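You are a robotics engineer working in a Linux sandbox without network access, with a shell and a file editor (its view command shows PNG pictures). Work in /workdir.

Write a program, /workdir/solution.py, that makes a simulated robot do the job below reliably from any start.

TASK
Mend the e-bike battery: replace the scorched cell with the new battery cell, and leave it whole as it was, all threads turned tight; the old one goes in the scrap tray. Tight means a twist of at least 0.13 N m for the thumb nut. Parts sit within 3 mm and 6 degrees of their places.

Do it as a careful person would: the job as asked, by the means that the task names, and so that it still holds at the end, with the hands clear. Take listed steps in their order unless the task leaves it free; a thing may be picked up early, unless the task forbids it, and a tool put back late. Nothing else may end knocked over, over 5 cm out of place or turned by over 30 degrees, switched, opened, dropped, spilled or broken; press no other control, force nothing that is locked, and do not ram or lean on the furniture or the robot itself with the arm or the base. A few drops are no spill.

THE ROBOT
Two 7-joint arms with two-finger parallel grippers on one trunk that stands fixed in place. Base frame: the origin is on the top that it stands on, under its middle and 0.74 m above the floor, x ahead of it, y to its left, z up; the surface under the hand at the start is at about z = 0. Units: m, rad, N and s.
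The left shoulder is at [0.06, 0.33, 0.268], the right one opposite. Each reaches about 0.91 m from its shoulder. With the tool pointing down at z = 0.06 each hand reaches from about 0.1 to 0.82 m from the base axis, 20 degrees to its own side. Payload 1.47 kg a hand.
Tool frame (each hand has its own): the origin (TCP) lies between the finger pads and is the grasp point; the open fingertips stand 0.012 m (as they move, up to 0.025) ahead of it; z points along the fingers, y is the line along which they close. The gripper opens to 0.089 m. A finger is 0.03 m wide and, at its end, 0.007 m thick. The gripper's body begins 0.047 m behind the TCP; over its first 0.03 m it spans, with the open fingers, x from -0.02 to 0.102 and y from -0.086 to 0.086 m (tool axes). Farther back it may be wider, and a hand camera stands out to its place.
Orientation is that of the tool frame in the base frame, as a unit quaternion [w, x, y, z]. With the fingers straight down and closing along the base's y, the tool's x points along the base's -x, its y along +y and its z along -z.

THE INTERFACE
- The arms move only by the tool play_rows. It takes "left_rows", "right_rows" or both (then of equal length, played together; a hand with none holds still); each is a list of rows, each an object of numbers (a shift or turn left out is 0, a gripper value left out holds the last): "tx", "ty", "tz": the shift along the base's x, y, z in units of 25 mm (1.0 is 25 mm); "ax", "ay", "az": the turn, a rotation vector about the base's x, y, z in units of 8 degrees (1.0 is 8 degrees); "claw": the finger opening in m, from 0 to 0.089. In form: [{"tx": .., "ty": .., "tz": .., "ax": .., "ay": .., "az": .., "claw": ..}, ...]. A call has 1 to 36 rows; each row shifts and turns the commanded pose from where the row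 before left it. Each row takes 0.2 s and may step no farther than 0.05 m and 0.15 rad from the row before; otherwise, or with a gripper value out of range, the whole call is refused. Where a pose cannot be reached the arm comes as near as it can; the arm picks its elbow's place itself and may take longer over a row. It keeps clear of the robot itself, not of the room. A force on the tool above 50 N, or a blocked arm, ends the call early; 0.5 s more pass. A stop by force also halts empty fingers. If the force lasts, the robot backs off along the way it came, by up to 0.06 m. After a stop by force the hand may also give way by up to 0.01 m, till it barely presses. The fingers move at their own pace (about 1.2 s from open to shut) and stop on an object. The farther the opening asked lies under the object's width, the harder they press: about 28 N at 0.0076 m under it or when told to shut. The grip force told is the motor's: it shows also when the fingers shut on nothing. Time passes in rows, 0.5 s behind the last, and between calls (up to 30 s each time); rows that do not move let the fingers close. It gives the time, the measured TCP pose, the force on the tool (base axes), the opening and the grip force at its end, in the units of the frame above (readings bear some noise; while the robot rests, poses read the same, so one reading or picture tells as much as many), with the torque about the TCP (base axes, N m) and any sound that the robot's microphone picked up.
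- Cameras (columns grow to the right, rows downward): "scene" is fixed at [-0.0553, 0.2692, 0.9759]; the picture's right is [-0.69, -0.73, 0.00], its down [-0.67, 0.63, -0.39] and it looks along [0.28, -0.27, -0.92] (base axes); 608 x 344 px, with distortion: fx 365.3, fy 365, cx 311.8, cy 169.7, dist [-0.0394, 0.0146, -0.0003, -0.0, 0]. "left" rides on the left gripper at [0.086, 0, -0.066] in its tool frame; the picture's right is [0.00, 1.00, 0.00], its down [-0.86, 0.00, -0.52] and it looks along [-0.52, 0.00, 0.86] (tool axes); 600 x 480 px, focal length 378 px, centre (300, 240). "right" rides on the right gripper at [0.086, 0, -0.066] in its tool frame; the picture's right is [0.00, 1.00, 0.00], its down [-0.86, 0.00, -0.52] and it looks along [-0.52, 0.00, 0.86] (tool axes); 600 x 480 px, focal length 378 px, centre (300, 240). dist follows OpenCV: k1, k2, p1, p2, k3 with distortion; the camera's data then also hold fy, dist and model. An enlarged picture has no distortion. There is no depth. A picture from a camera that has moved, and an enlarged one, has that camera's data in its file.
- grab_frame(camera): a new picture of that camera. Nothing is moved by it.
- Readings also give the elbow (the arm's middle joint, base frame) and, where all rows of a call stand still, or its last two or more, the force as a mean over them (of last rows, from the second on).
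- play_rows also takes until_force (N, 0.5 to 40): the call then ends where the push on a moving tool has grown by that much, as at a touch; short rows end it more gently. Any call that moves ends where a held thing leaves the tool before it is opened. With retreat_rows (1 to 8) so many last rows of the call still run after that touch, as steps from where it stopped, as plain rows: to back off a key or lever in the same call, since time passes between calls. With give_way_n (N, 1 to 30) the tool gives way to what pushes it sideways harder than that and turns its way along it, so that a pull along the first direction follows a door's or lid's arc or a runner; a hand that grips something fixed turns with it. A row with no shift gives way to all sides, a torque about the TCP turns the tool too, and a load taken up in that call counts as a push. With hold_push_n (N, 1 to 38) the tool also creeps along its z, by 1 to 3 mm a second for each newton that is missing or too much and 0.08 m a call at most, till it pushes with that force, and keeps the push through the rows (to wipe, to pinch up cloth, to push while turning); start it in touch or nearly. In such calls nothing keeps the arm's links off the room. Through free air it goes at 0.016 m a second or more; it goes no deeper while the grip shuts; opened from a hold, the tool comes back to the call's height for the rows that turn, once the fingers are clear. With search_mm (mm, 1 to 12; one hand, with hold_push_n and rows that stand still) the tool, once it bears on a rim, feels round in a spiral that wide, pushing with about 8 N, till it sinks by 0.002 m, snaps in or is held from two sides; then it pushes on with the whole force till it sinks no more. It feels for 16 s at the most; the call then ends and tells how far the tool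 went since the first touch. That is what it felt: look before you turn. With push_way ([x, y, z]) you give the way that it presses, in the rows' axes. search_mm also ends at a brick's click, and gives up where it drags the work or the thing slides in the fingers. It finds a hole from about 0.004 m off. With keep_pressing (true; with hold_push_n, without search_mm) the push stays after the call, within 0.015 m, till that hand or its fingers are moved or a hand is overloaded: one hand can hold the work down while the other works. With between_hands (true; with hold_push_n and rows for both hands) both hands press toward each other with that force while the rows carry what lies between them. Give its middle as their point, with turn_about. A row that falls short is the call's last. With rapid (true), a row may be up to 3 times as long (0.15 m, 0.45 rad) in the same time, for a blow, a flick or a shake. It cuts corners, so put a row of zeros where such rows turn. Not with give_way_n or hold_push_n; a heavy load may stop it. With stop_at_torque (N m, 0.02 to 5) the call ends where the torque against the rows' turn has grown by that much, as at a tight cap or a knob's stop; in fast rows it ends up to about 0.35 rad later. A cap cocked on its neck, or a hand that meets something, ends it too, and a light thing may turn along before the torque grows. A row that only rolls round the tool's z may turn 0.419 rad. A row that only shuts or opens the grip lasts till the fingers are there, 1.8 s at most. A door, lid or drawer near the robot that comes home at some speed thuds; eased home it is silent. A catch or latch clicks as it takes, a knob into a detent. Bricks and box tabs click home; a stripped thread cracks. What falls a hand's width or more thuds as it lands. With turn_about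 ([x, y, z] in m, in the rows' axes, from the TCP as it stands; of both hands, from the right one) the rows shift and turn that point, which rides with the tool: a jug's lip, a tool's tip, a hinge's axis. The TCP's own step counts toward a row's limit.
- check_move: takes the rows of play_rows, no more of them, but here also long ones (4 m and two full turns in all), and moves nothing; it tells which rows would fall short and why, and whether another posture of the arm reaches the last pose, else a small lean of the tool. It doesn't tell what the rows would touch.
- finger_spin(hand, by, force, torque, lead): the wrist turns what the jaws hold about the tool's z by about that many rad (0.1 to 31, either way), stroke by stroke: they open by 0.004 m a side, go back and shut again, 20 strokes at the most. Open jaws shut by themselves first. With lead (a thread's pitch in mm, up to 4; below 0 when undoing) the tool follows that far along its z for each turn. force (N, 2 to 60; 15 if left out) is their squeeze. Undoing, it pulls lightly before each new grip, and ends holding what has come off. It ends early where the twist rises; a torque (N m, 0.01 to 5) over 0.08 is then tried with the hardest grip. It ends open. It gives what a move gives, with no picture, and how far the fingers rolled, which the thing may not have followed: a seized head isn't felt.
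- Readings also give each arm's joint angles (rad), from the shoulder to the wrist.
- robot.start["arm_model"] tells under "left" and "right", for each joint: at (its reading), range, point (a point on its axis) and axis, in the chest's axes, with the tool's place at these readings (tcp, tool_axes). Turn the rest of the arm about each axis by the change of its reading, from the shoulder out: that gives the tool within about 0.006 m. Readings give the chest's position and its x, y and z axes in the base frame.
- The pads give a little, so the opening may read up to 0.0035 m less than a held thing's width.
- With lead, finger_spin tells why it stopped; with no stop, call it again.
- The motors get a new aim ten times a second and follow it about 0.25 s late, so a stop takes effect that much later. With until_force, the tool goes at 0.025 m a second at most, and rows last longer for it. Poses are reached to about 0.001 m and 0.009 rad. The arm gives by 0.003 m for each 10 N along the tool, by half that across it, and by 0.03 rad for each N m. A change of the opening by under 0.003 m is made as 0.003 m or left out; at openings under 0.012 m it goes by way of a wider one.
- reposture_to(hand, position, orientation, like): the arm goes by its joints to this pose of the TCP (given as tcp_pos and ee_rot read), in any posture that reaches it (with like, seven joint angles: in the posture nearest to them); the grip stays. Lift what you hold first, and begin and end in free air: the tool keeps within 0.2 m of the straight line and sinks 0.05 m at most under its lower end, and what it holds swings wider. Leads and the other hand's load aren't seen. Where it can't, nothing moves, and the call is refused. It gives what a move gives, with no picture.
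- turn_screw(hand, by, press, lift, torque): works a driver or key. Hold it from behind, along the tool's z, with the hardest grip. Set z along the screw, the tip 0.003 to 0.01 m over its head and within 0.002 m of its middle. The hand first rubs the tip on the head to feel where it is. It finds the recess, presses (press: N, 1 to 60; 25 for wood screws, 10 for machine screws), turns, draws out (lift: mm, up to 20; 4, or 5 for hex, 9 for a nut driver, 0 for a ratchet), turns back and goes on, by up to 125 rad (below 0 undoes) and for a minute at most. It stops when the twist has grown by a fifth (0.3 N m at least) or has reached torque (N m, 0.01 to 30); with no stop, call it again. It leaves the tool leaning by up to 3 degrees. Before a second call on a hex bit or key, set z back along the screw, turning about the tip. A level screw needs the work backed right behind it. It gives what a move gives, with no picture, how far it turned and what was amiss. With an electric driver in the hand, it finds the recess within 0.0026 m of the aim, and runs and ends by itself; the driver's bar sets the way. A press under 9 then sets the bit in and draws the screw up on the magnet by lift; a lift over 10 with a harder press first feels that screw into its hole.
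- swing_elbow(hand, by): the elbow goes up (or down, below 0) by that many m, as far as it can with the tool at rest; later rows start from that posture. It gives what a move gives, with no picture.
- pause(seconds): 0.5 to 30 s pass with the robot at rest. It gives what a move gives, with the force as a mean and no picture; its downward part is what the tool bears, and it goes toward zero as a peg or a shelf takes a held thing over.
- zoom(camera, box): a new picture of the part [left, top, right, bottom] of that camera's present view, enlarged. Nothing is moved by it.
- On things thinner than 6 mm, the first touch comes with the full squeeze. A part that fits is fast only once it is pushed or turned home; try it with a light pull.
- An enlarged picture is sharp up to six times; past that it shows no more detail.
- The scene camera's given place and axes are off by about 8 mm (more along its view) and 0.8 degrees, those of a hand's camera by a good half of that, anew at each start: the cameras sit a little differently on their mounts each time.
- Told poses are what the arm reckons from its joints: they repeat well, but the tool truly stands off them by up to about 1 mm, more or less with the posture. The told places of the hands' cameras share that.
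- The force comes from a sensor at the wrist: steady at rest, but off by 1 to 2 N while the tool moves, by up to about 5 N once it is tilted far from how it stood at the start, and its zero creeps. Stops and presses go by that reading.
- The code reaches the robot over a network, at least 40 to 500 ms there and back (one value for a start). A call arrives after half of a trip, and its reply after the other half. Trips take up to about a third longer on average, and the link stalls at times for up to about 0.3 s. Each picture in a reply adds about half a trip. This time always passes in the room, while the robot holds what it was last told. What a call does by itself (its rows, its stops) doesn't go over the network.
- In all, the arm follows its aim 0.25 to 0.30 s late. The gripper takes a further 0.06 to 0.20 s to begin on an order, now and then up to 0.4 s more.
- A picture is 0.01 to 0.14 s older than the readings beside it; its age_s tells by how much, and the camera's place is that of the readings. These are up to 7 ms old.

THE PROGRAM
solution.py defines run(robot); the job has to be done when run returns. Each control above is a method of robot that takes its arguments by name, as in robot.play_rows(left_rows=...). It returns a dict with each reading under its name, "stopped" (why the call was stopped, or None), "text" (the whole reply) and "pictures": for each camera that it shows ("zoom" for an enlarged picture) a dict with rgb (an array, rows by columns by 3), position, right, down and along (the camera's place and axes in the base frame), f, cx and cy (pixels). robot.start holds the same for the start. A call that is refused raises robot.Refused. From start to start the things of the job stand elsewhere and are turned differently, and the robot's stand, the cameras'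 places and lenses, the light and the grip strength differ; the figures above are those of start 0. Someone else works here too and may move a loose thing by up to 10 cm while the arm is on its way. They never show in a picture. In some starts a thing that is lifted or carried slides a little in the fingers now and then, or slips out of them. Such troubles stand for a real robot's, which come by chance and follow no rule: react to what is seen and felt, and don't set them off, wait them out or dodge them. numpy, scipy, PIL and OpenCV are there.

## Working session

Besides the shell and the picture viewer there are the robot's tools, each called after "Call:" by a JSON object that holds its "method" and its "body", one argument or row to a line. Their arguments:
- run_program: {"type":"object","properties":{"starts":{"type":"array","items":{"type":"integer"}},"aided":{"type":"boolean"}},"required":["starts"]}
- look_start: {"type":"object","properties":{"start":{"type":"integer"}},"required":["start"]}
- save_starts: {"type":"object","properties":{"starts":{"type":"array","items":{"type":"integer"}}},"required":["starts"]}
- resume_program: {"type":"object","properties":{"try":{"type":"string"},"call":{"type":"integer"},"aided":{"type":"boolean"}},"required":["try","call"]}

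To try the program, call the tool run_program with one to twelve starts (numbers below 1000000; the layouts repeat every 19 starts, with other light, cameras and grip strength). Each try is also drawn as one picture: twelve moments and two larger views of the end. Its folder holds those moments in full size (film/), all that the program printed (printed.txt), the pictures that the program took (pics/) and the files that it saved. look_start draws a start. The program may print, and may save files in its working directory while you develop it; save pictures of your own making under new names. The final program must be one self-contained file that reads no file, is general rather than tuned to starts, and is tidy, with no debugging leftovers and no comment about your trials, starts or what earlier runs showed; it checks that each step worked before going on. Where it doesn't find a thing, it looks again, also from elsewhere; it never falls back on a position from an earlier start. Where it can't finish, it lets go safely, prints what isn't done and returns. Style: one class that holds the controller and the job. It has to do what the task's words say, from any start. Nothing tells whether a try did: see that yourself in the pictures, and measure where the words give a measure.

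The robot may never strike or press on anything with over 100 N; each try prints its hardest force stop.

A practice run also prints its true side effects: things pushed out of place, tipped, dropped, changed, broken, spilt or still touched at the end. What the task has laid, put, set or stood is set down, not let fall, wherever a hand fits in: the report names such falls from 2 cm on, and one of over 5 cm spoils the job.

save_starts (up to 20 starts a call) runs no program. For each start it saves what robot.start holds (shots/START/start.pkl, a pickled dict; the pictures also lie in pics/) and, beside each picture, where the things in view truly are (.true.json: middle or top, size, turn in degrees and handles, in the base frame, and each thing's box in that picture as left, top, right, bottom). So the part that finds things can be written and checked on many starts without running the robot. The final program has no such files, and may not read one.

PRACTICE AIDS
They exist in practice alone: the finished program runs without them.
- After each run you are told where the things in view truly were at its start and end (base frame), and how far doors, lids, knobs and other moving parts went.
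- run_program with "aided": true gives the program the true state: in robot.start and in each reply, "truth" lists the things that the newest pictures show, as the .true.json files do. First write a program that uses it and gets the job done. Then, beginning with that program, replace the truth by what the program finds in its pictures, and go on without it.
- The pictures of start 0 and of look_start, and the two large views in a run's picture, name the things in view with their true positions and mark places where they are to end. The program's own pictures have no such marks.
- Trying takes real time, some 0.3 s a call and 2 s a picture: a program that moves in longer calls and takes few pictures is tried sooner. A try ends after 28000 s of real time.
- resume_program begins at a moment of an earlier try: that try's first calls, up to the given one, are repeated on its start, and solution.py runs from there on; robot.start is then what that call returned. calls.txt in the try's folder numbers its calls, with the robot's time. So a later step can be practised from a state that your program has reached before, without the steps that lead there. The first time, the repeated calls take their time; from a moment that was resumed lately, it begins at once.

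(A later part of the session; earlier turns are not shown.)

View /workdir/tmp/a.png

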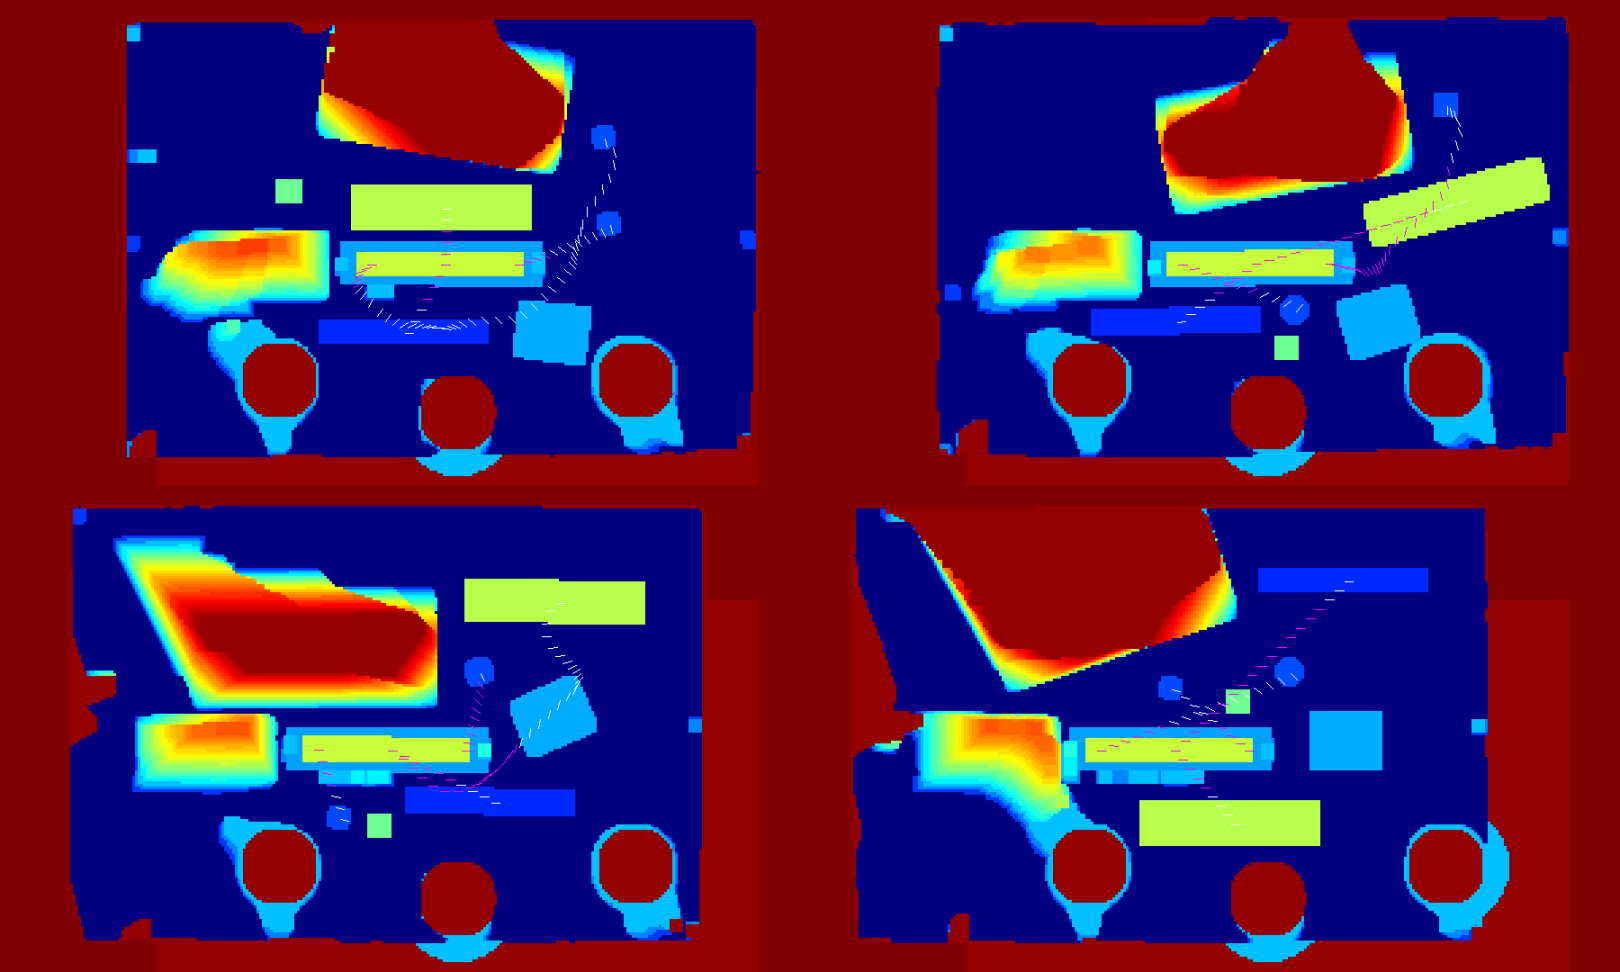

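```bash
cd /workdir; ls; wc -l src/*; cat build.sh; cat src/a_head.py src/b_motion.py
```

```text
__pycache__
build.sh
dev0.py
dev1.py
devsol.py
explib.py
final.py
geo.py
lg.sh
log.txt
mont.py
pics
rep.py
runs
shots
showp.py
showq.py
solution.py
src
start0
sub.py
t1.py
t2.py
t3.py
t4.py
t5.py
t6.py
tmp
topv.py
  131 src/a_head.py
  154 src/b_motion.py
  213 src/c_vision.py
  259 src/d_plan.py
  222 src/e_handle.py
  117 src/f_job.py
   89 src/z_dev.py
 1185 total
#!/bin/bash
cd /workdir/src
cat a_head.py b_motion.py c_vision.py d_plan.py e_handle.py f_job.py > ../final.py
if [ "$1" = final ]; then cp ../final.py ../solution.py; else cat ../final.py z_dev.py $2 > ../solution.py; fi
cat ../final.py z_dev.py > ../devsol.py
cd ..; python -c "import ast;ast.parse(open('solution.py').read())"; wc -l final.py
"""Mend the e-bike battery: swap its scorched cell for the new one and close it up again.

A pose is an array [x, y, z, yaw, tilt] in metres and degrees. For a thing it gives its middle; tilt 0
is upright. For a hand it gives the TCP; tilt 0 is fingers down, with the camera looking toward yaw,
and a tilt above 0 swings the fingers to the camera's side.
"""
import functools
import itertools

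import cv2
import numpy as np
from scipy import ndimage
from scipy.optimize import least_squares
from scipy.spatial.transform import Rotation

# The things: size, colour, grip point over the middle, TCP behind the grip point, finger opening.
CELL = dict(size=(0.021, 0.021, 0.07), rise=0.023, behind=0.012, opening=0.042, round=True)
NUT = dict(size=(0.02, 0.02, 0.012), colour='brass', rise=0.0, behind=0.0215, opening=0.04, round=True)
THINGS = {
    'cover': dict(size=(0.313, 0.056, 0.092), colour='grey', rise=0.024, behind=0.0, opening=0.089, round=False),
    'bar': dict(size=(0.293, 0.024, 0.0085), colour='orange', rise=0.0, behind=0.0232, opening=0.045, round=False),
    'first nut': NUT, 'second nut': NUT,
    'new cell': dict(CELL, colour='green'), 'old cell': dict(CELL, colour='brown'),
    'tray': dict(size=(0.11, 0.085, 0.026), colour='red', round=False),
    'base': dict(size=(0.35, 0.056, 0.024), round=False),
    'row': dict(size=(0.285, 0.022, 0.098), round=False),
}
# The battery: where its parts sit (along its axis, height of their middle) and its small measures.
SEATS = {'cover': (0.0, 0.06), 'bar': (0.0, 0.0823), 'first nut': (0.137, 0.093), 'second nut': (-0.137, 0.093),
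         'base': (0.0, 0.012), 'row': (0.0, 0.049)}
CELL_SITES, CELL_HEIGHT, RED_END = (np.arange(10) - 4.5) * 0.024, 0.043, 0.017
PLATES, PLATE_SIZE = (np.arange(5) - 2) * 0.048, (0.036, 0.0105, 0.0)
THREAD_PITCH, THREAD_LENGTH, TRAY_FLOOR = 0.0008, 0.0045, 0.004
# The hand camera in the tool frame, and the points of an open finger that bound it in the picture.
LENS_PLACE = {'left': (0.0864, 0.0, -0.0669), 'right': (0.0864, 0.0, -0.0663)}
LENS_AXES = np.array([[0.0, -0.85605, -0.5169], [1.0, 0.0, 0.0], [0.0, -0.5169, 0.85605]])
PAD_EDGE, FINGER_END = np.array([-0.0189, 0.0444, 0.007]), np.array([0.0146, 0.051, 0.012])
# The map of the table, the height above which the hands move freely, and where they look from.
MAP_CORNER, MAP_STEP, MAP_SHAPE = np.array([-0.2, -0.75]), 0.005, (200, 320)
TRAVEL_HEIGHT, CLUTTER_TOP, SAFE_HEIGHT = 0.14, 0.29, 0.36
NODE, YAWS = 4, np.arange(-495, 136, 15)
WRIST, SHOULDER, TURN = 0.27, 0.268, 7.0
LOOKOUTS = {
    'left': ((0.38, 0.33, 0), (0.27, 0.1, 0), (0.42, 0.2, 25), (0.41, 0.35, 50), (0.27, 0.45, 10)),
    'right': ((0.38, -0.3, 0), (0.41, -0.36, 50), (0.42, -0.15, 45), (0.4, 0.05, 25), (0.3, 0.17, 25),
              (0.22, 0.02, 0), (0.27, -0.12, 0)),
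}
MORE_LOOKOUTS = {
    'left': ((0.15, 0.06, 0), (0.35, 0.05, 50), (0.3, 0.44, 50), (0.33, 0.22, 0), (0.42, 0.42, 0)),
    'right': ((0.1, -0.07, 45), (0.17, 0.08, 45), (0.32, 0.08, 50), (0.42, -0.2, 0), (0.4, -0.42, 15)),
}


def pose(place, yaw=0.0, tilt=0.0):
    return np.array([*place[:3], yaw, tilt], float)


def shifted(start, by=(0, 0, 0), yaw=0.0):
    return start + pose(by, yaw)


def raised(start, by):
    return shifted(start, (0, 0, by))


def axes(of):
    """A thing's axes, as columns."""
    yaw, tilt = np.radians(of[3:5])
    return cv2.Rodrigues(np.array([0, 0, yaw]))[0] @ cv2.Rodrigues(np.array([0, tilt, 0]))[0]


def tool_axes(of):
    return axes(of) * [-1, 1, -1]


def backed(tool, by):
    """A tool pose drawn back along its fingers."""
    return shifted(tool, -by * tool_axes(tool)[:, 2])


def placed(points, at):
    return points @ axes(at).T + at[:3]


def wrap(degrees, span=360):
    return (degrees + span / 2) % span - span / 2


def bearing(vector):
    return np.degrees(np.arctan2(vector[1], vector[0]))


def apart(one, other):
    return np.linalg.norm(one[:2] - other[:2])


def ramp(value, zero, one):
    return np.clip((value - zero) / (one - zero), 0, 1)


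def map_cells(points):
    cells = ((points - MAP_CORNER) / MAP_STEP).round().astype(int).clip(0, np.subtract(MAP_SHAPE, 1))
    return cells[..., 0], cells[..., 1]


def node_at(tool):
    return (np.abs(YAWS - tool[3]).argmin(), *np.array(map_cells(tool[:2] + NODE * MAP_STEP / 2)) // NODE)


def box(spans, spacing=1.0):
    """Points that fill a box given by its three (from, to) spans; by default only its corners."""
    ticks = [np.linspace(low, high, int(np.ceil(abs(high - low) / spacing)) + 1) for low, high in spans]
    return np.array(list(itertools.product(*ticks)))


def block(size, spacing=1.0):
    return box([(-side / 2, side / 2) for side in size], spacing)


def hand_boxes(width):
    """The boxes in the tool frame that hold the fingers at this opening, and those of the rest of the hand."""
    tip, half = 0.025 - 0.013 * (max(width - 0.02, 0) / 0.069) ** 2, width / 2
    links = ((0.009, tip - 0.02, tip), (0.016, tip - 0.045, tip - 0.02), (0.028, tip - 0.065, tip - 0.045),
             (0.047, -0.1, tip - 0.065))
    fingers = [((-0.017, 0.017), (side * half, side * (half + thick)), (back, front))
               for side in (-1, 1) for thick, back, front in links]
    body = [((-0.028, 0.028), (-0.054, 0.054), (-0.13, -0.047)), ((0.028, 0.105), (-0.02, 0.02), (-0.1, -0.047)),
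            ((-0.057, -0.028), (-0.02, 0.02), (-0.13, -0.085)), ((-0.045, 0.045), (-0.045, 0.045), (-0.25, -0.13))]
    return fingers, body


class BatteryMender:
    """Controller and job. One hand works at a time; a step that goes wrong raises RuntimeError."""

    def __init__(self, robot):
        self.robot = robot
        self.reading = robot.start
        self.posts = {hand: np.array(robot.start['arm_model'][hand]['point'][0][:2]) for hand in LENS_PLACE}
        self.hand = self.aim = self.aim_axes = self.held = None
        self.lens_error = {hand: np.zeros(6) for hand in LENS_PLACE}
        self.table_tone = {}
        self.grid = MAP_CORNER + MAP_STEP * np.moveaxis(np.indices(MAP_SHAPE), 0, -1)
        self.heights = np.full(MAP_SHAPE, CLUTTER_TOP, np.float32)
        self.places, self.seats, self.lost = {}, {}, []
        self.battery = None

    # ---- Moving the working hand ----

    def call(self, control, **arguments):
        try:
            reply = getattr(self.robot, control)(**arguments)
        except self.robot.Refused as refusal:
            raise RuntimeError(f'{control} was refused: {refusal}') from None
        if 'left_tcp_pos' in reply:
            self.reading = reply
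        return reply

    def sensed(self, what):
        return np.array(self.reading[f'{self.hand}_{what}'])

    def radial_yaw(self, tool):
        """The yaw at which the wrist stands in the middle of its range."""
        return bearing(backed(tool, WRIST)[:2] - self.posts[self.hand]) - 180

    def unwound(self, tool):
        middle = self.radial_yaw(tool)
        return pose(tool, middle + wrap(tool[3] - middle), tool[4])

    def as_pose(self, place, matrix):
        yaw = bearing(matrix[:, 1]) - 90
        fingers = matrix[:, 2] @ tool_axes(pose(place, yaw))
        tool = pose(place, yaw, np.degrees(np.arctan2(fingers[0], fingers[2])))
        if self.aim is None:
            return self.unwound(tool)
        return pose(place, self.aim[3] + wrap(yaw - self.aim[3]), tool[4])

    def follow(self, view=None):
        """Take the measured pose, from the readings or more finely from a view, as the commanded one."""
        if view:
            place, matrix = view['tcp'], view['tool']
        else:
            place, matrix = self.sensed('tcp_pos'), Rotation.from_quat(np.roll(self.sensed('ee_rot'), -1)).as_matrix()
        self.aim, self.aim_axes = self.as_pose(place, matrix), matrix

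    @staticmethod
    def between(start, goal, step, turn):
        span = goal - start
        count = int(np.ceil(max(1, np.linalg.norm(span[:3]) / step - 0.1, np.linalg.norm(span[3:]) / turn - 0.02)))
        return [start + span * (k + 1) / count for k in range(count)]

    def rows(self, path, step, turn):
        """Rows through the poses of a path; a plain number in it is a finger opening, None a short rest."""
        rows, here, here_axes = [], self.aim, self.aim_axes
        for goal in path:
            if not isinstance(goal, np.ndarray):
                rows.append({} if goal is None else {'claw': goal})
                continue
            for there in self.between(here, goal, step, turn):
                there_axes = tool_axes(there)
                spin = np.degrees(Rotation.from_matrix(there_axes @ here_axes.T).as_rotvec())
                values = np.r_[(there - here)[:3] / 0.025, spin / 8].round(5).tolist()
                rows.append(dict(zip(('tx', 'ty', 'tz', 'ax', 'ay', 'az'), values)))
                here, here_axes = there, there_axes
        return rows

    def pace(self):
        return 0.025 if self.held else 0.04

    def move(self, *path, step=None, turn=TURN, slack=0.005, **guard):
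        """Follow a path and check the outcome. Tells whether it ran to its end, which a guard may prevent."""
        rows = self.rows(path, step or self.pace(), turn)
        for goal in path:
            if isinstance(goal, np.ndarray):
                self.aim, self.aim_axes = goal, tool_axes(goal)
        for first in range(0, len(rows), 36):
            stopped = self.call('play_rows', **{self.hand + '_rows': rows[first:first + 36]}, **guard)['stopped']
            if stopped:
                break
        short = np.linalg.norm(self.sensed('tcp_pos') - self.aim[:3]) > slack
        if stopped or short:
            self.follow()
        self.check_load()
        if stopped and not guard:
            raise RuntimeError(f'the {self.hand} hand was stopped on its way')
        if short and not stopped:
            raise RuntimeError(f'the {self.hand} arm fell short')
        return not stopped

    def touch_down(self, goal, force=3.0):
        """Sink toward a pose till the hand feels a touch. Tells how far above the pose it came to rest."""
        self.move(raised(goal, -0.005), step=0.003, until_force=force)
        return self.aim[2] - goal[2]

    def check_load(self):
        if self.held and self.sensed('grip_width') < THINGS[self.held['name']]['size'][1] - 0.006:
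            name, self.places[self.held['name']] = self.held['name'], self.load_pose()
            self.held = None
            self.lost.append(name)
            raise RuntimeError(f'the {name} slipped out of the fingers')

    def load_pose(self):
        return pose(self.aim[:3] + tool_axes(self.aim) @ self.held['offset'], self.aim[3],
                    self.aim[4] - self.held['tilt'])

    def tool_for(self, place):
        """The tool pose that brings the held thing to a place."""
        tool = pose(place, place[3], place[4] + self.held['tilt'])
        return shifted(tool, -tool_axes(tool) @ self.held['offset'])

    def reposture(self, heading, reach, height, joints):
        """Go by the joints to a pose straight out from the shoulder; heading is in degrees."""
        place = self.posts[self.hand] + reach * np.array([np.cos(np.radians(heading)), np.sin(np.radians(heading))])
        goal = pose((*place, height), heading - 180)
        self.call('reposture_to', hand=self.hand, position=goal[:3].tolist(), like=joints,
                  orientation=np.roll(Rotation.from_matrix(tool_axes(goal)).as_quat(), 1).tolist())
        self.aim = None
        self.follow()

    def stand_ready(self):
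        """Lift the hand clear and bring the arm into its plain posture, elbow up."""
        ready = pose((*(self.posts[self.hand] + [0.32, 0]), SAFE_HEIGHT), -180)
        if self.aim[2] < CLUTTER_TOP:
            self.approach([[ready]])
        if self.aim[2] < SAFE_HEIGHT - 0.01:
            self.move(raised(self.aim, SAFE_HEIGHT - self.aim[2]), slack=0.1)
        self.reposture(0, 0.32, SAFE_HEIGHT + 0.02, [0, -0.5, 0, 2.1, 0, 1.5, 0])

    def get_set(self, opening):
        """Before taking a thing: undo any swing of the elbow, and open the fingers."""
        if abs(self.sensed('joint angles')[2]) > 0.7:
            self.stand_ready()
        self.move(opening)

    def work_with(self, hand):
        """Change hands. The left arm rests high, with the bulge of its shoulder turned away from the battery."""
        if hand == self.hand:
            return
        if self.hand:
            self.stand_ready()
        if self.hand == 'left':
            self.reposture(20, 0.37, 0.56, [1.75, -0.1, -2.1, 0.9, 0, 2.25, 0])
        self.hand, self.aim = hand, None
        self.follow()
        self.stand_ready()
```

```bash
cd /workdir; cat src/c_vision.py
```

```text
    # ---- Seeing ----

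    def snapshot(self, hand, picture):
        """A picture with the tool's pose, and with its colours told relative to those of the blue table."""
        told = Rotation.from_matrix(np.stack([picture[key] for key in ('right', 'down', 'along')], 1)).as_matrix()
        tool = told @ LENS_AXES.T
        light = np.log(cv2.GaussianBlur(picture['rgb'].astype(np.float32), (0, 0), 0.9) + 4)
        tone = np.dstack([light[..., 0] - light[..., 1], light[..., 2] - light[..., 1], light.mean(axis=2)])
        some = tone[::4, ::4].reshape(-1, 3)
        some = some[some[:, 2] > 3.5]
        if hand not in self.table_tone:
            blueness = some[:, 1] - some[:, 0]
            self.table_tone[hand] = np.median(some[blueness > np.percentile(blueness, 95) - 0.1], axis=0)
        for _ in range(3):
            alike = np.linalg.norm(some[:, :2] - self.table_tone[hand][:2], axis=1) < 0.08
            if alike.mean() > 0.03:
                self.table_tone[hand] = np.median(some[alike], axis=0)
        return dict(hand=hand, rgb=picture['rgb'], tone=tone - self.table_tone[hand], tool=tool,
                    tcp=picture['position'] - tool @ LENS_PLACE[hand], width=self.reading[hand + '_grip_width'],
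                    f=picture['f'], centre=np.array([picture['cx'], picture['cy']]) - 0.5)

    def lens(self, hand, error=None):
        """The camera's true place and axes in the tool frame."""
        error = self.lens_error[hand] if error is None else error
        return LENS_PLACE[hand] + LENS_AXES @ error[:3], LENS_AXES @ Rotation.from_rotvec(error[3:]).as_matrix()

    def calibrate(self, views):
        """Find how a camera sits on its mount from where the open fingertips show in its pictures."""
        hand, top = views[0]['hand'], 260
        grey = np.percentile([view['rgb'][top:].max(axis=2) for view in views], 70, axis=0).astype(np.float32)
        dark = cv2.resize(grey, None, fx=4, fy=4) < 0.62 * np.median(grey[:40])
        labels = ndimage.label(ndimage.binary_opening(dark, iterations=6))[0]
        marks = []
        for side, column in ((-1, 80), (1, 520)):
            rows, columns = np.nonzero(labels == labels[4 * 170, 4 * column])
            end = np.sort(rows)[30]
            inner = side * np.sort(side * columns[rows < end + 400])[30]
            marks.append(np.array([inner + 0.5, end + 0.5]) / 4 + [-0.5, top - 0.5])

        def misfit(error):
            origin, lens_axes = self.lens(hand, error)
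            view = dict(views[0], origin=origin, axes=lens_axes)
            shown = [np.diag(self.project(view, np.array([PAD_EDGE, FINGER_END]) * [1, side, 1])) for side in (-1, 1)]
            return np.r_[np.ravel(np.subtract(shown, marks)) / 0.5, error[:3] / 0.003, error[3:] / 0.005]

        error = least_squares(misfit, np.zeros(6), x_scale=0.001).x
        if np.linalg.norm(error[:3]) < 0.02:
            self.lens_error[hand] = error

    def develop(self, view):
        """Give a snapshot the camera's true pose and the mask of what the fingers leave free, and map it."""
        origin, lens_axes = self.lens(view['hand'])
        view.update(origin=view['tcp'] + view['tool'] @ origin, axes=view['tool'] @ lens_axes, masks={})
        free = np.ones(view['rgb'].shape[:2], np.uint8)
        for spans in hand_boxes(view['width'] - 0.001)[0]:
            pixels = self.project(view, box(spans) @ view['tool'].T + view['tcp'])
            cv2.fillConvexPoly(free, cv2.convexHull(pixels.clip(-5000, 5000).astype(np.int32)), 0)
        view['free'] = free.astype(np.float32)
        self.carve(view)
        return view

    def grab(self):
        return self.snapshot(self.hand, self.call('grab_frame', camera=self.hand)['pictures'][self.hand])

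    def look(self):
        """Take a picture with the hand in free air, which also tells finely where the hand stands."""
        view = self.develop(self.grab())
        self.follow(view)
        return view

    @staticmethod
    def project(view, points):
        local = (points - view['origin']) @ view['axes']
        return local[..., :2] / np.maximum(local[..., 2:], 1e-4) * view['f'] + view['centre']

    @staticmethod
    def sample(image, pixels):
        return ndimage.map_coordinates(image, [pixels[..., 1], pixels[..., 0]], order=1)

    def mask(self, view, colour):
        """How surely each pixel has a colour, from 0 to 1. A plus joins colours."""
        if '+' in colour:
            return np.minimum(1, sum(self.mask(view, part) for part in colour.split('+')))
        if colour not in view['masks']:
            red, blue, light = np.moveaxis(view['tone'], -1, 0)
            off_table = ramp(np.hypot(red, blue), 0.09, 0.16)
            hue, depth = np.degrees(np.arctan2(blue + 0.17, red - 0.22)), np.hypot(blue + 0.17, red - 0.22)

            def tinted(middle, spread, least):
                return ramp(np.abs(wrap(hue - middle)), spread + 4, spread - 4) * ramp(depth, least - 0.1, least + 0.1)

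            view['masks'][colour] = (view['free'] * {
                'table': lambda: (1 - off_table) * ramp(light, -1.5, -1.3),
                'grey': lambda: off_table * ramp(depth, 0.2, 0.14) * ramp(blue, -0.23, -0.2) * ramp(light, -1.7, -1.5),
                'green': lambda: tinted(-165, 35, 0.4),
                'red': lambda: tinted(0, 25, 0.33),
                'orange': lambda: tinted(-46, 18, 0.4),
                'brass': lambda: np.maximum(tinted(-78, 24, 0.2), off_table * ramp(light, 0.45, 0.65)),
                'brown': lambda: tinted(-45, 35, 0.17) * ramp(light, -0.3, -0.5),
            }[colour]()).astype(np.float32)
        return view['masks'][colour]

    def carve(self, view):
        """Lower the height map to the rays along which the view sees bare table."""
        bare = cv2.erode((self.mask(view, 'table') > 0.5).astype(np.uint8), np.ones((7, 7), np.uint8))
        _, labels, patches, _ = cv2.connectedComponentsWithStats(bare)
        bare = (bare * (patches[labels, cv2.CC_STAT_AREA] > 1500)).astype(np.float32)
        for z in np.arange(0, CLUTTER_TOP, 0.01):
            higher = self.heights > z + 0.005
            pixels = self.project(view, np.c_[self.grid[higher], np.full(higher.sum(), z)])
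            self.heights[higher] = np.where(self.sample(bare, pixels) > 0.9, z, self.heights[higher])

    def candidates(self, name, views, near, radius):
        """Places within a radius, at the height and tilt of near, where the views show a thing's colours."""
        thing, step = THINGS[name], 0.004
        points = block(np.maximum(np.subtract(thing['size'], 0.008), 0), step)
        colours = np.where((name == 'new cell') & (points[:, 2] > thing['size'][2] / 2 - RED_END), 'red', thing['colour'])
        points = placed(points, pose((0, 0, near[2]), 0, near[4]))
        layers = np.linspace(points[:, 2].min(), points[:, 2].max(), 1 + 2 * (np.ptp(points[:, 2]) > 0.03))
        layer = np.abs(points[:, 2:] - layers).argmin(axis=1)
        rim = int(np.abs(points[:, :2]).max() / step) + 8
        count = int(radius / step) + rim
        grid = near[:2] + step * (np.moveaxis(np.indices((2 * count + 1,) * 2), 0, -1) - count)
        parts = []
        for index, colour in sorted(set(zip(layer, colours))):
            inside = points[(layer == index) & (colours == colour)]
            level = np.dstack([grid, np.full(grid.shape[:2], inside[:, 2].mean())])
            hits, misses = (sum(self.sample(self.mask(view, shade), self.project(view, level)) for view in views)
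                            for shade in (colour, 'table'))
            parts.append((inside, ((hits - 2 * misses) / (hits + 2 * misses + 0.3)).astype(np.float32)))
        yaws = [0] if thing['round'] and not near[4] else range(0, 360 if near[4] else 180, 4)
        scores = np.zeros((len(yaws), *grid.shape[:2]))
        for score, yaw in zip(scores, yaws):
            for inside, evidence in parts:
                body = np.zeros((2 * rim + 1,) * 2, np.float32)
                body[tuple((placed(inside, pose((0, 0, 0), yaw))[:, :2] / step + rim).round().astype(int).T)] = 1
                ring = cv2.dilate(body, np.ones((11, 11))) - cv2.dilate(body, np.ones((5, 5)))
                score += (cv2.filter2D(evidence, -1, body / body.sum())
                          - cv2.filter2D(np.maximum(evidence, 0), -1, 0.7 * ring / ring.sum())) / len(parts)
        best = np.where(np.linalg.norm(grid - near[:2], axis=2) <= radius, scores.max(axis=0), -1)
        for _ in range(5):
            peak = np.unravel_index(best.argmax(), best.shape)
            if best[peak] < 0.12:
                return
            yaw = yaws[scores[:, peak[0], peak[1]].argmax()]
            yield pose((*grid[peak], near[2]), near[3] + wrap(yaw - near[3], 360 if near[4] else 180), near[4])
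            best[np.linalg.norm(grid - grid[peak], axis=2) < max(0.03, thing['size'][0] / 3)] = -1

    @staticmethod
    def outlines(name):
        """The convex pieces that show a thing's pose: their corners, and 1 if its colour is inside, else -1."""
        size = THINGS[name]['size']
        if THINGS[name]['round']:
            turns = np.linspace(0, 2 * np.pi, 20, endpoint=False)
            ends = (0.6, 1) if 'nut' in name else (-1, 1)
            return [(np.array([[np.cos(a), np.sin(a), end] for a in turns for end in ends]) * size / 2, 1)]
        plates = [(block(PLATE_SIZE) + [x, 0, size[2] / 2], -1) for x in PLATES if name == 'bar']
        return [(block(size), 1)] + plates

    def edges(self, view, name, at, reach):
        """Points of a thing's outline in view, with the normals there and where along them the edge is seen."""
        colour = THINGS[name]['colour'] + ('+red' if name == 'new cell' else '')
        towards = Rotation.align_vectors([at[:3] - view['origin']], [[0, 0, 1]])[0].as_matrix()
        found = []
        for corners, sign in self.outlines(name):
            flat = self.project(dict(view, axes=towards), placed(corners, at)).astype(np.float32)
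            loop = corners[cv2.convexHull(flat, clockwise=False, returnPoints=False)[:, 0]]
            for start, end in zip(loop, np.roll(loop, -1, axis=0)):
                count = int(np.linalg.norm(end - start) / 0.002) + 1
                found += [(start + (end - start) * (k + 0.5) / count, (end - start) * sign) for k in range(count)]
        points, runs = np.moveaxis(np.array(found), 1, 0)
        pixels = self.project(view, placed(points, at))
        tangents = self.project(view, placed(points + 1e-3 * runs, at)) - pixels
        normals = tangents[:, ::-1] * [1, -1] / (np.linalg.norm(tangents, axis=1)[:, None] + 1e-12)
        probes = pixels[:, None] + normals[:, None] * np.arange(-reach, reach + 1)[:, None]
        shown = self.sample(view['free'], probes).min(axis=1) > 0.99
        profile = self.sample(self.mask(view, colour), probes[shown])
        sharp = (profile[:, :2].max(axis=1) > 0.7) & (profile[:, -2:].min(axis=1) < 0.3)
        offsets = np.where(sharp, profile.sum(axis=1) - reach - 0.5, np.nan)
        return points[shown], normals[shown], pixels[shown] + normals[shown] * offsets[:, None]

    def fit(self, name, views, at, in_hand=False):
        """Fit a thing's outline to the views. Gives its pose and the share of the outline that they bear out."""
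        forward, up = pose(axes(at)[:, 0]), pose((0, 0, 1))
        ways = [forward, up, pose((0, 0, 0), 0, 300)] if in_hand else [pose((1, 0, 0)), pose((0, 1, 0))]
        if not in_hand and (at[4] or not THINGS[name]['round']):
            ways.append(pose((0, 0, 0), 300))
        for reach in (12, 8, 5, 4):
            edges = [self.edges(view, name, at, reach) for view in views]

            def misfit(change):
                return np.concatenate([
                    ((self.project(view, placed(points, at + change @ ways)) - seen) * normals).sum(axis=1)
                    for view, (points, normals, seen) in zip(views, edges)])

            change = least_squares(lambda change: np.r_[np.nan_to_num(misfit(change)), change / 0.01],
                                   np.zeros(len(ways)), loss='soft_l1', x_scale=0.001).x
            borne = np.abs(misfit(change)) < 2.5
            at = at + change @ ways
        shares = [borne.sum() / max(len(borne), 12)]
        if THINGS[name]['size'][0] > 0.2 and not in_hand:
            ends = np.abs(np.concatenate([points[:, 0] for points, _, _ in edges])) > THINGS[name]['size'][0] / 2 - 1e-4
            shares.append(1.5 * borne[ends].sum() / max(ends.sum(), 6))
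        return at, min(shares)

    def slide(self, name, views, at):
        """Shift a long thing along itself to where the views bear its outline out best."""
        def support(place):
            seen = np.concatenate([self.edges(view, name, place, 9)[2][:, 0] for view in views])
            return np.isfinite(seen).sum() - 5 * np.isnan(seen).sum()

        return max((shifted(at, by * axes(at)[:, 0]) for by in np.arange(-0.1, 0.101, 0.005)), key=support)
```

```bash
cd /workdir; cat src/d_plan.py
```

```text
    # ---- Finding things ----

    def on_battery(self, place, margin=0.0):
        along, across = (place[:2] - self.battery[:2]) @ axes(self.battery)[:2, :2]
        return abs(along) < 0.16 + margin and abs(across) < 0.028 + margin

    def rests(self, name, near):
        """The ways in which a thing may lie around a place, each with a test of where that can be."""
        length, _, height = THINGS[name]['size']

        def on_table(place):
            taken = [other for key, other in self.places.items() if key != name and THINGS[key] is THINGS[name]]
            return not (self.battery is not None and self.on_battery(place)
                        or any(apart(place, other) < 0.012 for other in taken))

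        if name in SEATS and (self.battery is None or self.on_battery(near, 0.03)):
            yield pose((*near[:2], SEATS[name][1]), near[3]), lambda place: self.battery is None or self.on_battery(place)
        yield pose((*near[:2], height / 2), near[3]), on_table
        if 'cell' in name:
            yield pose((*near[:2], length / 2), near[3], -90), on_table

    def spot(self, name, views, near, radius, least=0.55):
        """The pose of a thing within a radius of a place, if the views show it there."""
        for rest, possible in self.rests(name, near):
            fits = [self.fit(name, views, start) for start in self.candidates(name, views, rest, radius) if possible(start)]
            if THINGS[name]['size'][0] > 0.2 and len(views) < 3:
                fits = [self.fit(name, views, self.slide(name, views, place)) for place, _ in fits[:3]]
            place, share = max(fits, key=lambda fit: fit[1], default=(None, 0))
            if share >= least:
                return place
        return None

    def lookout(self, x, y, tilt):
        return pose((x, y, SAFE_HEIGHT), bearing([x, y] - self.posts[self.hand]) - 180, tilt)

    def find(self, name):
        """Update a thing's place: from where the hand is, else from the lookouts of both hands."""
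        near = self.places.get(name, pose((0.3, 0.05, 0)))
        place = self.spot(name, [self.look()], near, 0.14) if name in self.places else None
        views, first = [], self.hand
        for hand in sorted(LENS_PLACE, key=lambda hand: hand != first) if place is None else ():
            self.work_with(hand)
            for x, y, tilt in sorted(LOOKOUTS[hand] + MORE_LOOKOUTS[hand], key=lambda spot: apart(near, spot)):
                if place is None and self.approach([[self.lookout(x, y, tilt)]]):
                    views.append(self.look())
                    place = self.spot(name, views[-2:], near, 0.3 if name in self.places and len(views) < 4 else 0.8, 0.4)
            if place is not None:
                break
        self.work_with(first)
        if place is None:
            raise RuntimeError(f'the {name} is nowhere to be seen')
        self.places[name] = place

    def survey(self):
        """Look the table over with both hands, map it and find the battery, the tray and the new cell."""
        shots = [self.snapshot(hand, self.robot.start['pictures'][hand]) for hand in LENS_PLACE]
        self.work_with('right')
        for hand in ('left', 'right'):
            self.work_with(hand)
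            self.move(THINGS['cover']['opening'])
            for lookout in LOOKOUTS[hand]:
                self.move(self.lookout(*lookout), step=0.045, slack=0.1)
                shots.append(self.grab())
            self.calibrate([shot for shot in shots if shot['hand'] == hand])
        views = [self.develop(shot) for shot in shots]
        table = np.zeros(MAP_SHAPE, np.uint8)
        cv2.fillConvexPoly(table, cv2.convexHull(cv2.findNonZero((self.heights == 0).astype(np.uint8))), 1)
        self.heights[(table == 0) & ((self.grid[..., 0] > 0.56) | (np.abs(self.grid[..., 1]) > 0.57))] = 1.0
        for post in ([0, 0], *self.posts.values()):
            around = np.linalg.norm(self.grid - post, axis=2) < 0.13
            self.heights[around] = np.minimum(self.heights[around], 0.03)
        for name in ('cover', 'tray', 'new cell'):
            place = self.spot(name, views, pose((0.3, 0.05, 0), -90), 0.8, 0.2)
            if place is None:
                self.find(name)
            else:
                self.places[name] = place
            self.heights[self.footprint(name, self.places[name], 0.02)] = 0
            if name == 'cover':
                self.set_battery(self.places[name])

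    def set_battery(self, middle):
        self.battery = pose((*middle[:2], 0), middle[3])
        for name in ('base', 'row'):
            self.places[name] = self.on_axis(*SEATS[name])

    def on_axis(self, along, height):
        return pose(placed(np.array([along, 0, height]), self.battery), self.battery[3])

    def inspect_row(self):
        """Look at the open row from the side. Tells for each site how green, brown and red-topped its cell is."""
        views = [self.on_axis(0, 0.19) + pose(side * out * axes(self.battery)[:, 1], -90 * side)
                 for out in (0.05, 0.01) for side in (1, -1)]
        self.must(self.approach([view] for view in views), 'the cells cannot be looked at')
        view = self.look()
        side = np.sign((view['origin'] - self.battery[:3]) @ axes(self.battery)[:, 1])

        def share(colour, low, high):
            patch = box([(-0.003, 0.003), (side * 0.0102, side * 0.0102), (low, high)], 0.002)
            points = placed(patch + CELL_SITES[:, None, None] * [1, 0, 0], self.battery)
            return self.sample(self.mask(view, colour), self.project(view, points)).mean(axis=1)

        return share('green', 0.036, 0.054), share('brown', 0.036, 0.054), share('red', 0.066, 0.073)

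    # ---- Keeping clear ----

    def footprint(self, name, place, margin=0.0):
        corners = placed(block(np.add(THINGS[name]['size'], 2 * margin)), place)
        cells = ((corners[:, :2] - MAP_CORNER) / MAP_STEP).round().astype(np.int32)[:, ::-1]
        return cv2.fillConvexPoly(np.zeros(MAP_SHAPE, np.uint8), cv2.convexHull(np.ascontiguousarray(cells)), 1) > 0

    def ground(self, ignore=()):
        """How high whatever stands on the table reaches, with a margin all round."""
        heights = self.heights.copy()
        for name, place in self.places.items():
            if name not in ignore:
                top = placed(block(THINGS[name]['size']), place)[:, 2].max()
                heights = np.maximum(heights, top * self.footprint(name, place))
        for post in ([0, 0], *self.posts.values()):
            heights[np.linalg.norm(self.grid - post, axis=2) < 0.06] = CLUTTER_TOP
        return ndimage.maximum_filter(heights, 3 if ignore else 5)

    def hull(self, width):
        """Points of the hand and of what it holds, in the tool frame."""
        points = [box(spans, 0.012) for spans in sum(hand_boxes(width), [])]
        if self.held:
            load = block(np.add(THINGS[self.held['name']]['size'], [0.01, 0.01, 0]), 0.012)
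            points.append((placed(load, self.load_pose()) - self.aim[:3]) @ tool_axes(self.aim))
        return np.concatenate(points)

    @staticmethod
    def floor(tool, hull, ground):
        """How low the TCP can go at a pose."""
        points = hull @ tool_axes(tool).T
        return (ground[map_cells(points[:, :2] + tool[:2])] - points[:, 2]).max()

    def clear(self, path, hull, ground, gap):
        """Whether the hand stays in the arm's reach and a gap above the ground along a path."""
        tools = path[:1] + [tool for leg in zip(path, path[1:]) for tool in self.between(*leg, 0.015, 8)]
        for tool in reversed(tools):
            wrist = backed(tool, WRIST)[:3] - [*self.posts[self.hand], SHOULDER]
            if np.hypot(*wrist[:2]) < 0.17 or np.linalg.norm(wrist) > 0.73 or tool[2] - self.floor(tool, hull, ground) < gap:
                return False
        return True

    def travel_costs(self, hull, ground, tilt):
        """For each yaw and each node of a coarse map, the cost of getting there by a short, low way within reach."""
        nodes, rim = self.grid[::NODE, ::NODE], 70
        padded, tolls = np.pad(ground, rim, 'edge'), []
        for yaw in YAWS:
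            tool = pose((0, 0, 0), yaw, tilt)
            points = hull @ tool_axes(tool).T
            points = points[np.argsort(points[:, 2])]
            cells, lowest = np.unique((points[:, :2] / MAP_STEP / 2).round().astype(int) * 2 + rim, axis=0, return_index=True)
            floor = np.zeros(nodes.shape[:2], np.float32)
            for (i, j), z in zip(cells, points[lowest, 2]):
                np.maximum(floor, padded[i:i + MAP_SHAPE[0]:NODE, j:j + MAP_SHAPE[1]:NODE] - z, out=floor)
            climb = (np.maximum(floor + points[0, 2] - (0 if self.held else 0.1), 0) / 0.05) ** 2
            x, y = np.moveaxis(nodes + backed(tool, WRIST)[:2] - self.posts[self.hand], -1, 0)
            stretch = np.hypot(np.hypot(x, y), floor + 0.03 + backed(tool, WRIST)[2] - SHOULDER)
            tolls.append(1 + climb + 0.3 * ndimage.maximum_filter(climb, 3) + 30 * (np.hypot(x, y) < 0.24)
                         + 30 * (stretch > 0.7) + 300 * (np.abs(yaw - bearing((x, y)) + 180) > 170))
        tolls, costs = np.array(tolls, np.float32), np.full(np.shape(tolls), np.inf, np.float32)
        costs[node_at(self.aim)] = 0
        for _ in range(100):
            costs = np.minimum(costs, ndimage.minimum_filter(costs, 3) + tolls)
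        return costs

    def cheapest_way(self, goal, costs):
        """The smoothed chain of poses that leads from the hand to a goal at the least cost."""
        chain, home = [np.array(node_at(goal))], node_at(self.aim)
        while 0 < costs[tuple(chain[-1])] < np.inf:
            around = (chain[-1] + box([(-1, 1)] * 3).astype(int)).clip(0, np.subtract(costs.shape, 1))
            chain.append(around[np.argmin(costs[tuple(around.T)] + 0.01 * np.linalg.norm(around - home, axis=1))])
        chain = ndimage.uniform_filter1d(np.array(chain[::-1], float), 3, axis=0, mode='nearest')
        tilts = np.linspace(self.aim[4], goal[4], len(chain))
        return [self.aim, *(pose((*(MAP_CORNER + NODE * MAP_STEP * node[1:]), 0), np.interp(node[0], range(len(YAWS)), YAWS), tilt)
                            for node, tilt in zip(chain[1:-1], tilts[1:])), goal]

    def lifted(self, corners, hull, ground):
        """Poses a row apart through the corners of a way. A load rises late and sinks early, so it is carried low."""
        start, goal, legs = corners[0], corners[-1], np.diff(corners, axis=0)
        rows = np.maximum(np.linalg.norm(legs[:, :2], axis=1) / self.pace(), np.linalg.norm(legs[:, 3:], axis=1) / TURN)
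        marks = np.r_[0, np.cumsum(rows + 1e-6)]
        samples = np.linspace(0, marks[-1], 2 * int(np.ceil(marks[-1])) + 1)
        tools = np.stack([np.interp(samples, marks, values) for values in np.transpose(corners)], 1)
        needs = ndimage.maximum_filter1d([self.floor(tool, hull, ground) + 0.015 for tool in tools], 5)
        if not self.held:
            needs = np.maximum(needs, np.linspace(start[2], goal[2], len(needs))).clip(TRAVEL_HEIGHT * (apart(start, goal) > 0.02))
        needs[[0, -1]] = np.maximum(needs[[0, -1]], [start[2], goal[2]])
        tools[:, 2] = np.minimum(np.maximum.accumulate(needs), np.maximum.accumulate(needs[::-1])[::-1])
        return [*tools[::2], goal]

    def routes(self, goal, hull, ground, costs):
        """Ways from the hand's pose to a goal. The straight one comes first unless it has to climb."""
        straight = self.lifted([self.aim, goal], hull, ground)
        level = max(tool[2] for tool in straight) < max(straight[0][2], straight[-2][2]) + 0.03
        if level:
            yield straight
        yield self.lifted(self.cheapest_way(goal, costs((self.aim[4] + goal[4]) // 10 * 5)), hull, ground)
        if not level:
            yield straight

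    def reachable(self, path):
        """The robot's own word on a path: True, False, or None if its last pose is beyond the arm altogether."""
        rows = next(rows for rows in (self.rows(path, 0.05 * k, 20 * k) for k in range(1, 20)) if len(rows) <= 36)
        text = self.call('check_move', **{self.hand + '_rows': rows})['text']
        return None if 'no clear posture' in text else 'fall short' not in text

    def approach(self, works, ignore=(), opening=None):
        """Go to the start of the first work, a list of poses, that is clear and in reach, and give that work.

        The things named in ignore are no obstacle to the work itself, which is tested at the given opening.
        On the way, the hand keeps above any place that the tray or the new cell may have been moved to.
        """
        hull, ground = self.hull(self.sensed('grip_width')), self.ground()
        work_hull, work_ground = self.hull(opening) if opening else hull, self.ground(ignore)
        wary = np.max([ground] + [THINGS[name]['size'][2] * self.footprint(name, place, 0.1) for name, place
                                  in self.places.items() if name in ('tray', 'new cell') and name not in ignore], axis=0)
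        costs = functools.lru_cache(lambda tilt: self.travel_costs(hull, wary, tilt))
        for work in works:
            work = [shifted(tool, yaw=self.unwound(work[0])[3] - work[0][3]) for tool in work]
            if not self.clear(work, work_hull, work_ground, -0.001) or not self.clear(work[:1], hull, ground, 0.006):
                continue
            for way in self.routes(work[0], hull, wary, costs):
                verdict = self.reachable(way[:-2:len(way) // 16 + 1] + way[-2:] + work[1:])
                if verdict:
                    self.move(way[0], None, *way[1:-1], None, way[-1])
                    return work
                if verdict is None:
                    break
        return None

    def free_places(self, name):
        """Places on the table to set a thing down at, best first: roomy, away from loose things, near the battery."""
        thing, ground = THINGS[name], self.ground()
        length, width, height = thing['size']
        if 'nut' in name and self.on_battery(self.places['bar']):
            for lane in itertools.islice(self.free_places('bar'), 1):
                ground = np.maximum(ground, 0.01 * self.footprint('bar', lane, 0.02))
        loose = np.any([self.footprint(*entry) for entry in self.places.items() if not self.on_battery(entry[1])], axis=0)
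        room, leeway = (ndimage.distance_transform_edt(free) * MAP_STEP for free in (ground == 0, ~loose))
        merit = np.where(room > width / 2 + 0.015, ramp(room - width / 2, 0, 0.06) + 0.6 * ramp(leeway, 0, 0.15), -np.inf)
        spots = self.grid[::2, ::2].reshape(-1, 2)
        spots = spots[(np.abs(np.linalg.norm(spots - self.posts['right'], axis=1) - 0.45) < 0.16) & (spots[:, 0] > 0.1)]
        yaws = self.battery[3] + np.arange(-180, 180, 15)
        spines = np.linspace(-0.5, 0.5, 15)[:, None] * (length - width) * [[axes(pose((0, 0, 0), yaw))[:2, 0]] for yaw in yaws]
        wound = np.abs(wrap(yaws - bearing((spots - self.posts[self.hand]).T)[:, None] + 180))
        worth = (merit[map_cells(spots[:, None, None] + spines)].min(axis=2) - 9 * ramp(wound, 110, 170)
                 - 1.5 * np.linalg.norm(spots - self.battery[:2], axis=1)[:, None]
                 - (wound / 1000 if thing['round'] else np.abs(yaws - self.battery[3]) / 400))
        hull, tried = np.concatenate([box(spans, 0.012) for spans in sum(hand_boxes(thing['opening']), [])]), []
        for index in np.argsort(-worth, axis=None)[:(worth > -3).sum()]:
            place = pose((*spots[index // len(yaws)], height / 2), yaws[index % len(yaws)])
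            if (self.floor(place, hull, ground) < height / 2 + thing['rise'] + thing['behind']
                    and all(apart(place, other) > 0.04 or abs(wrap(place[3] - other[3])) > 40 for other in tried)):
                tried.append(place)
                yield place
```

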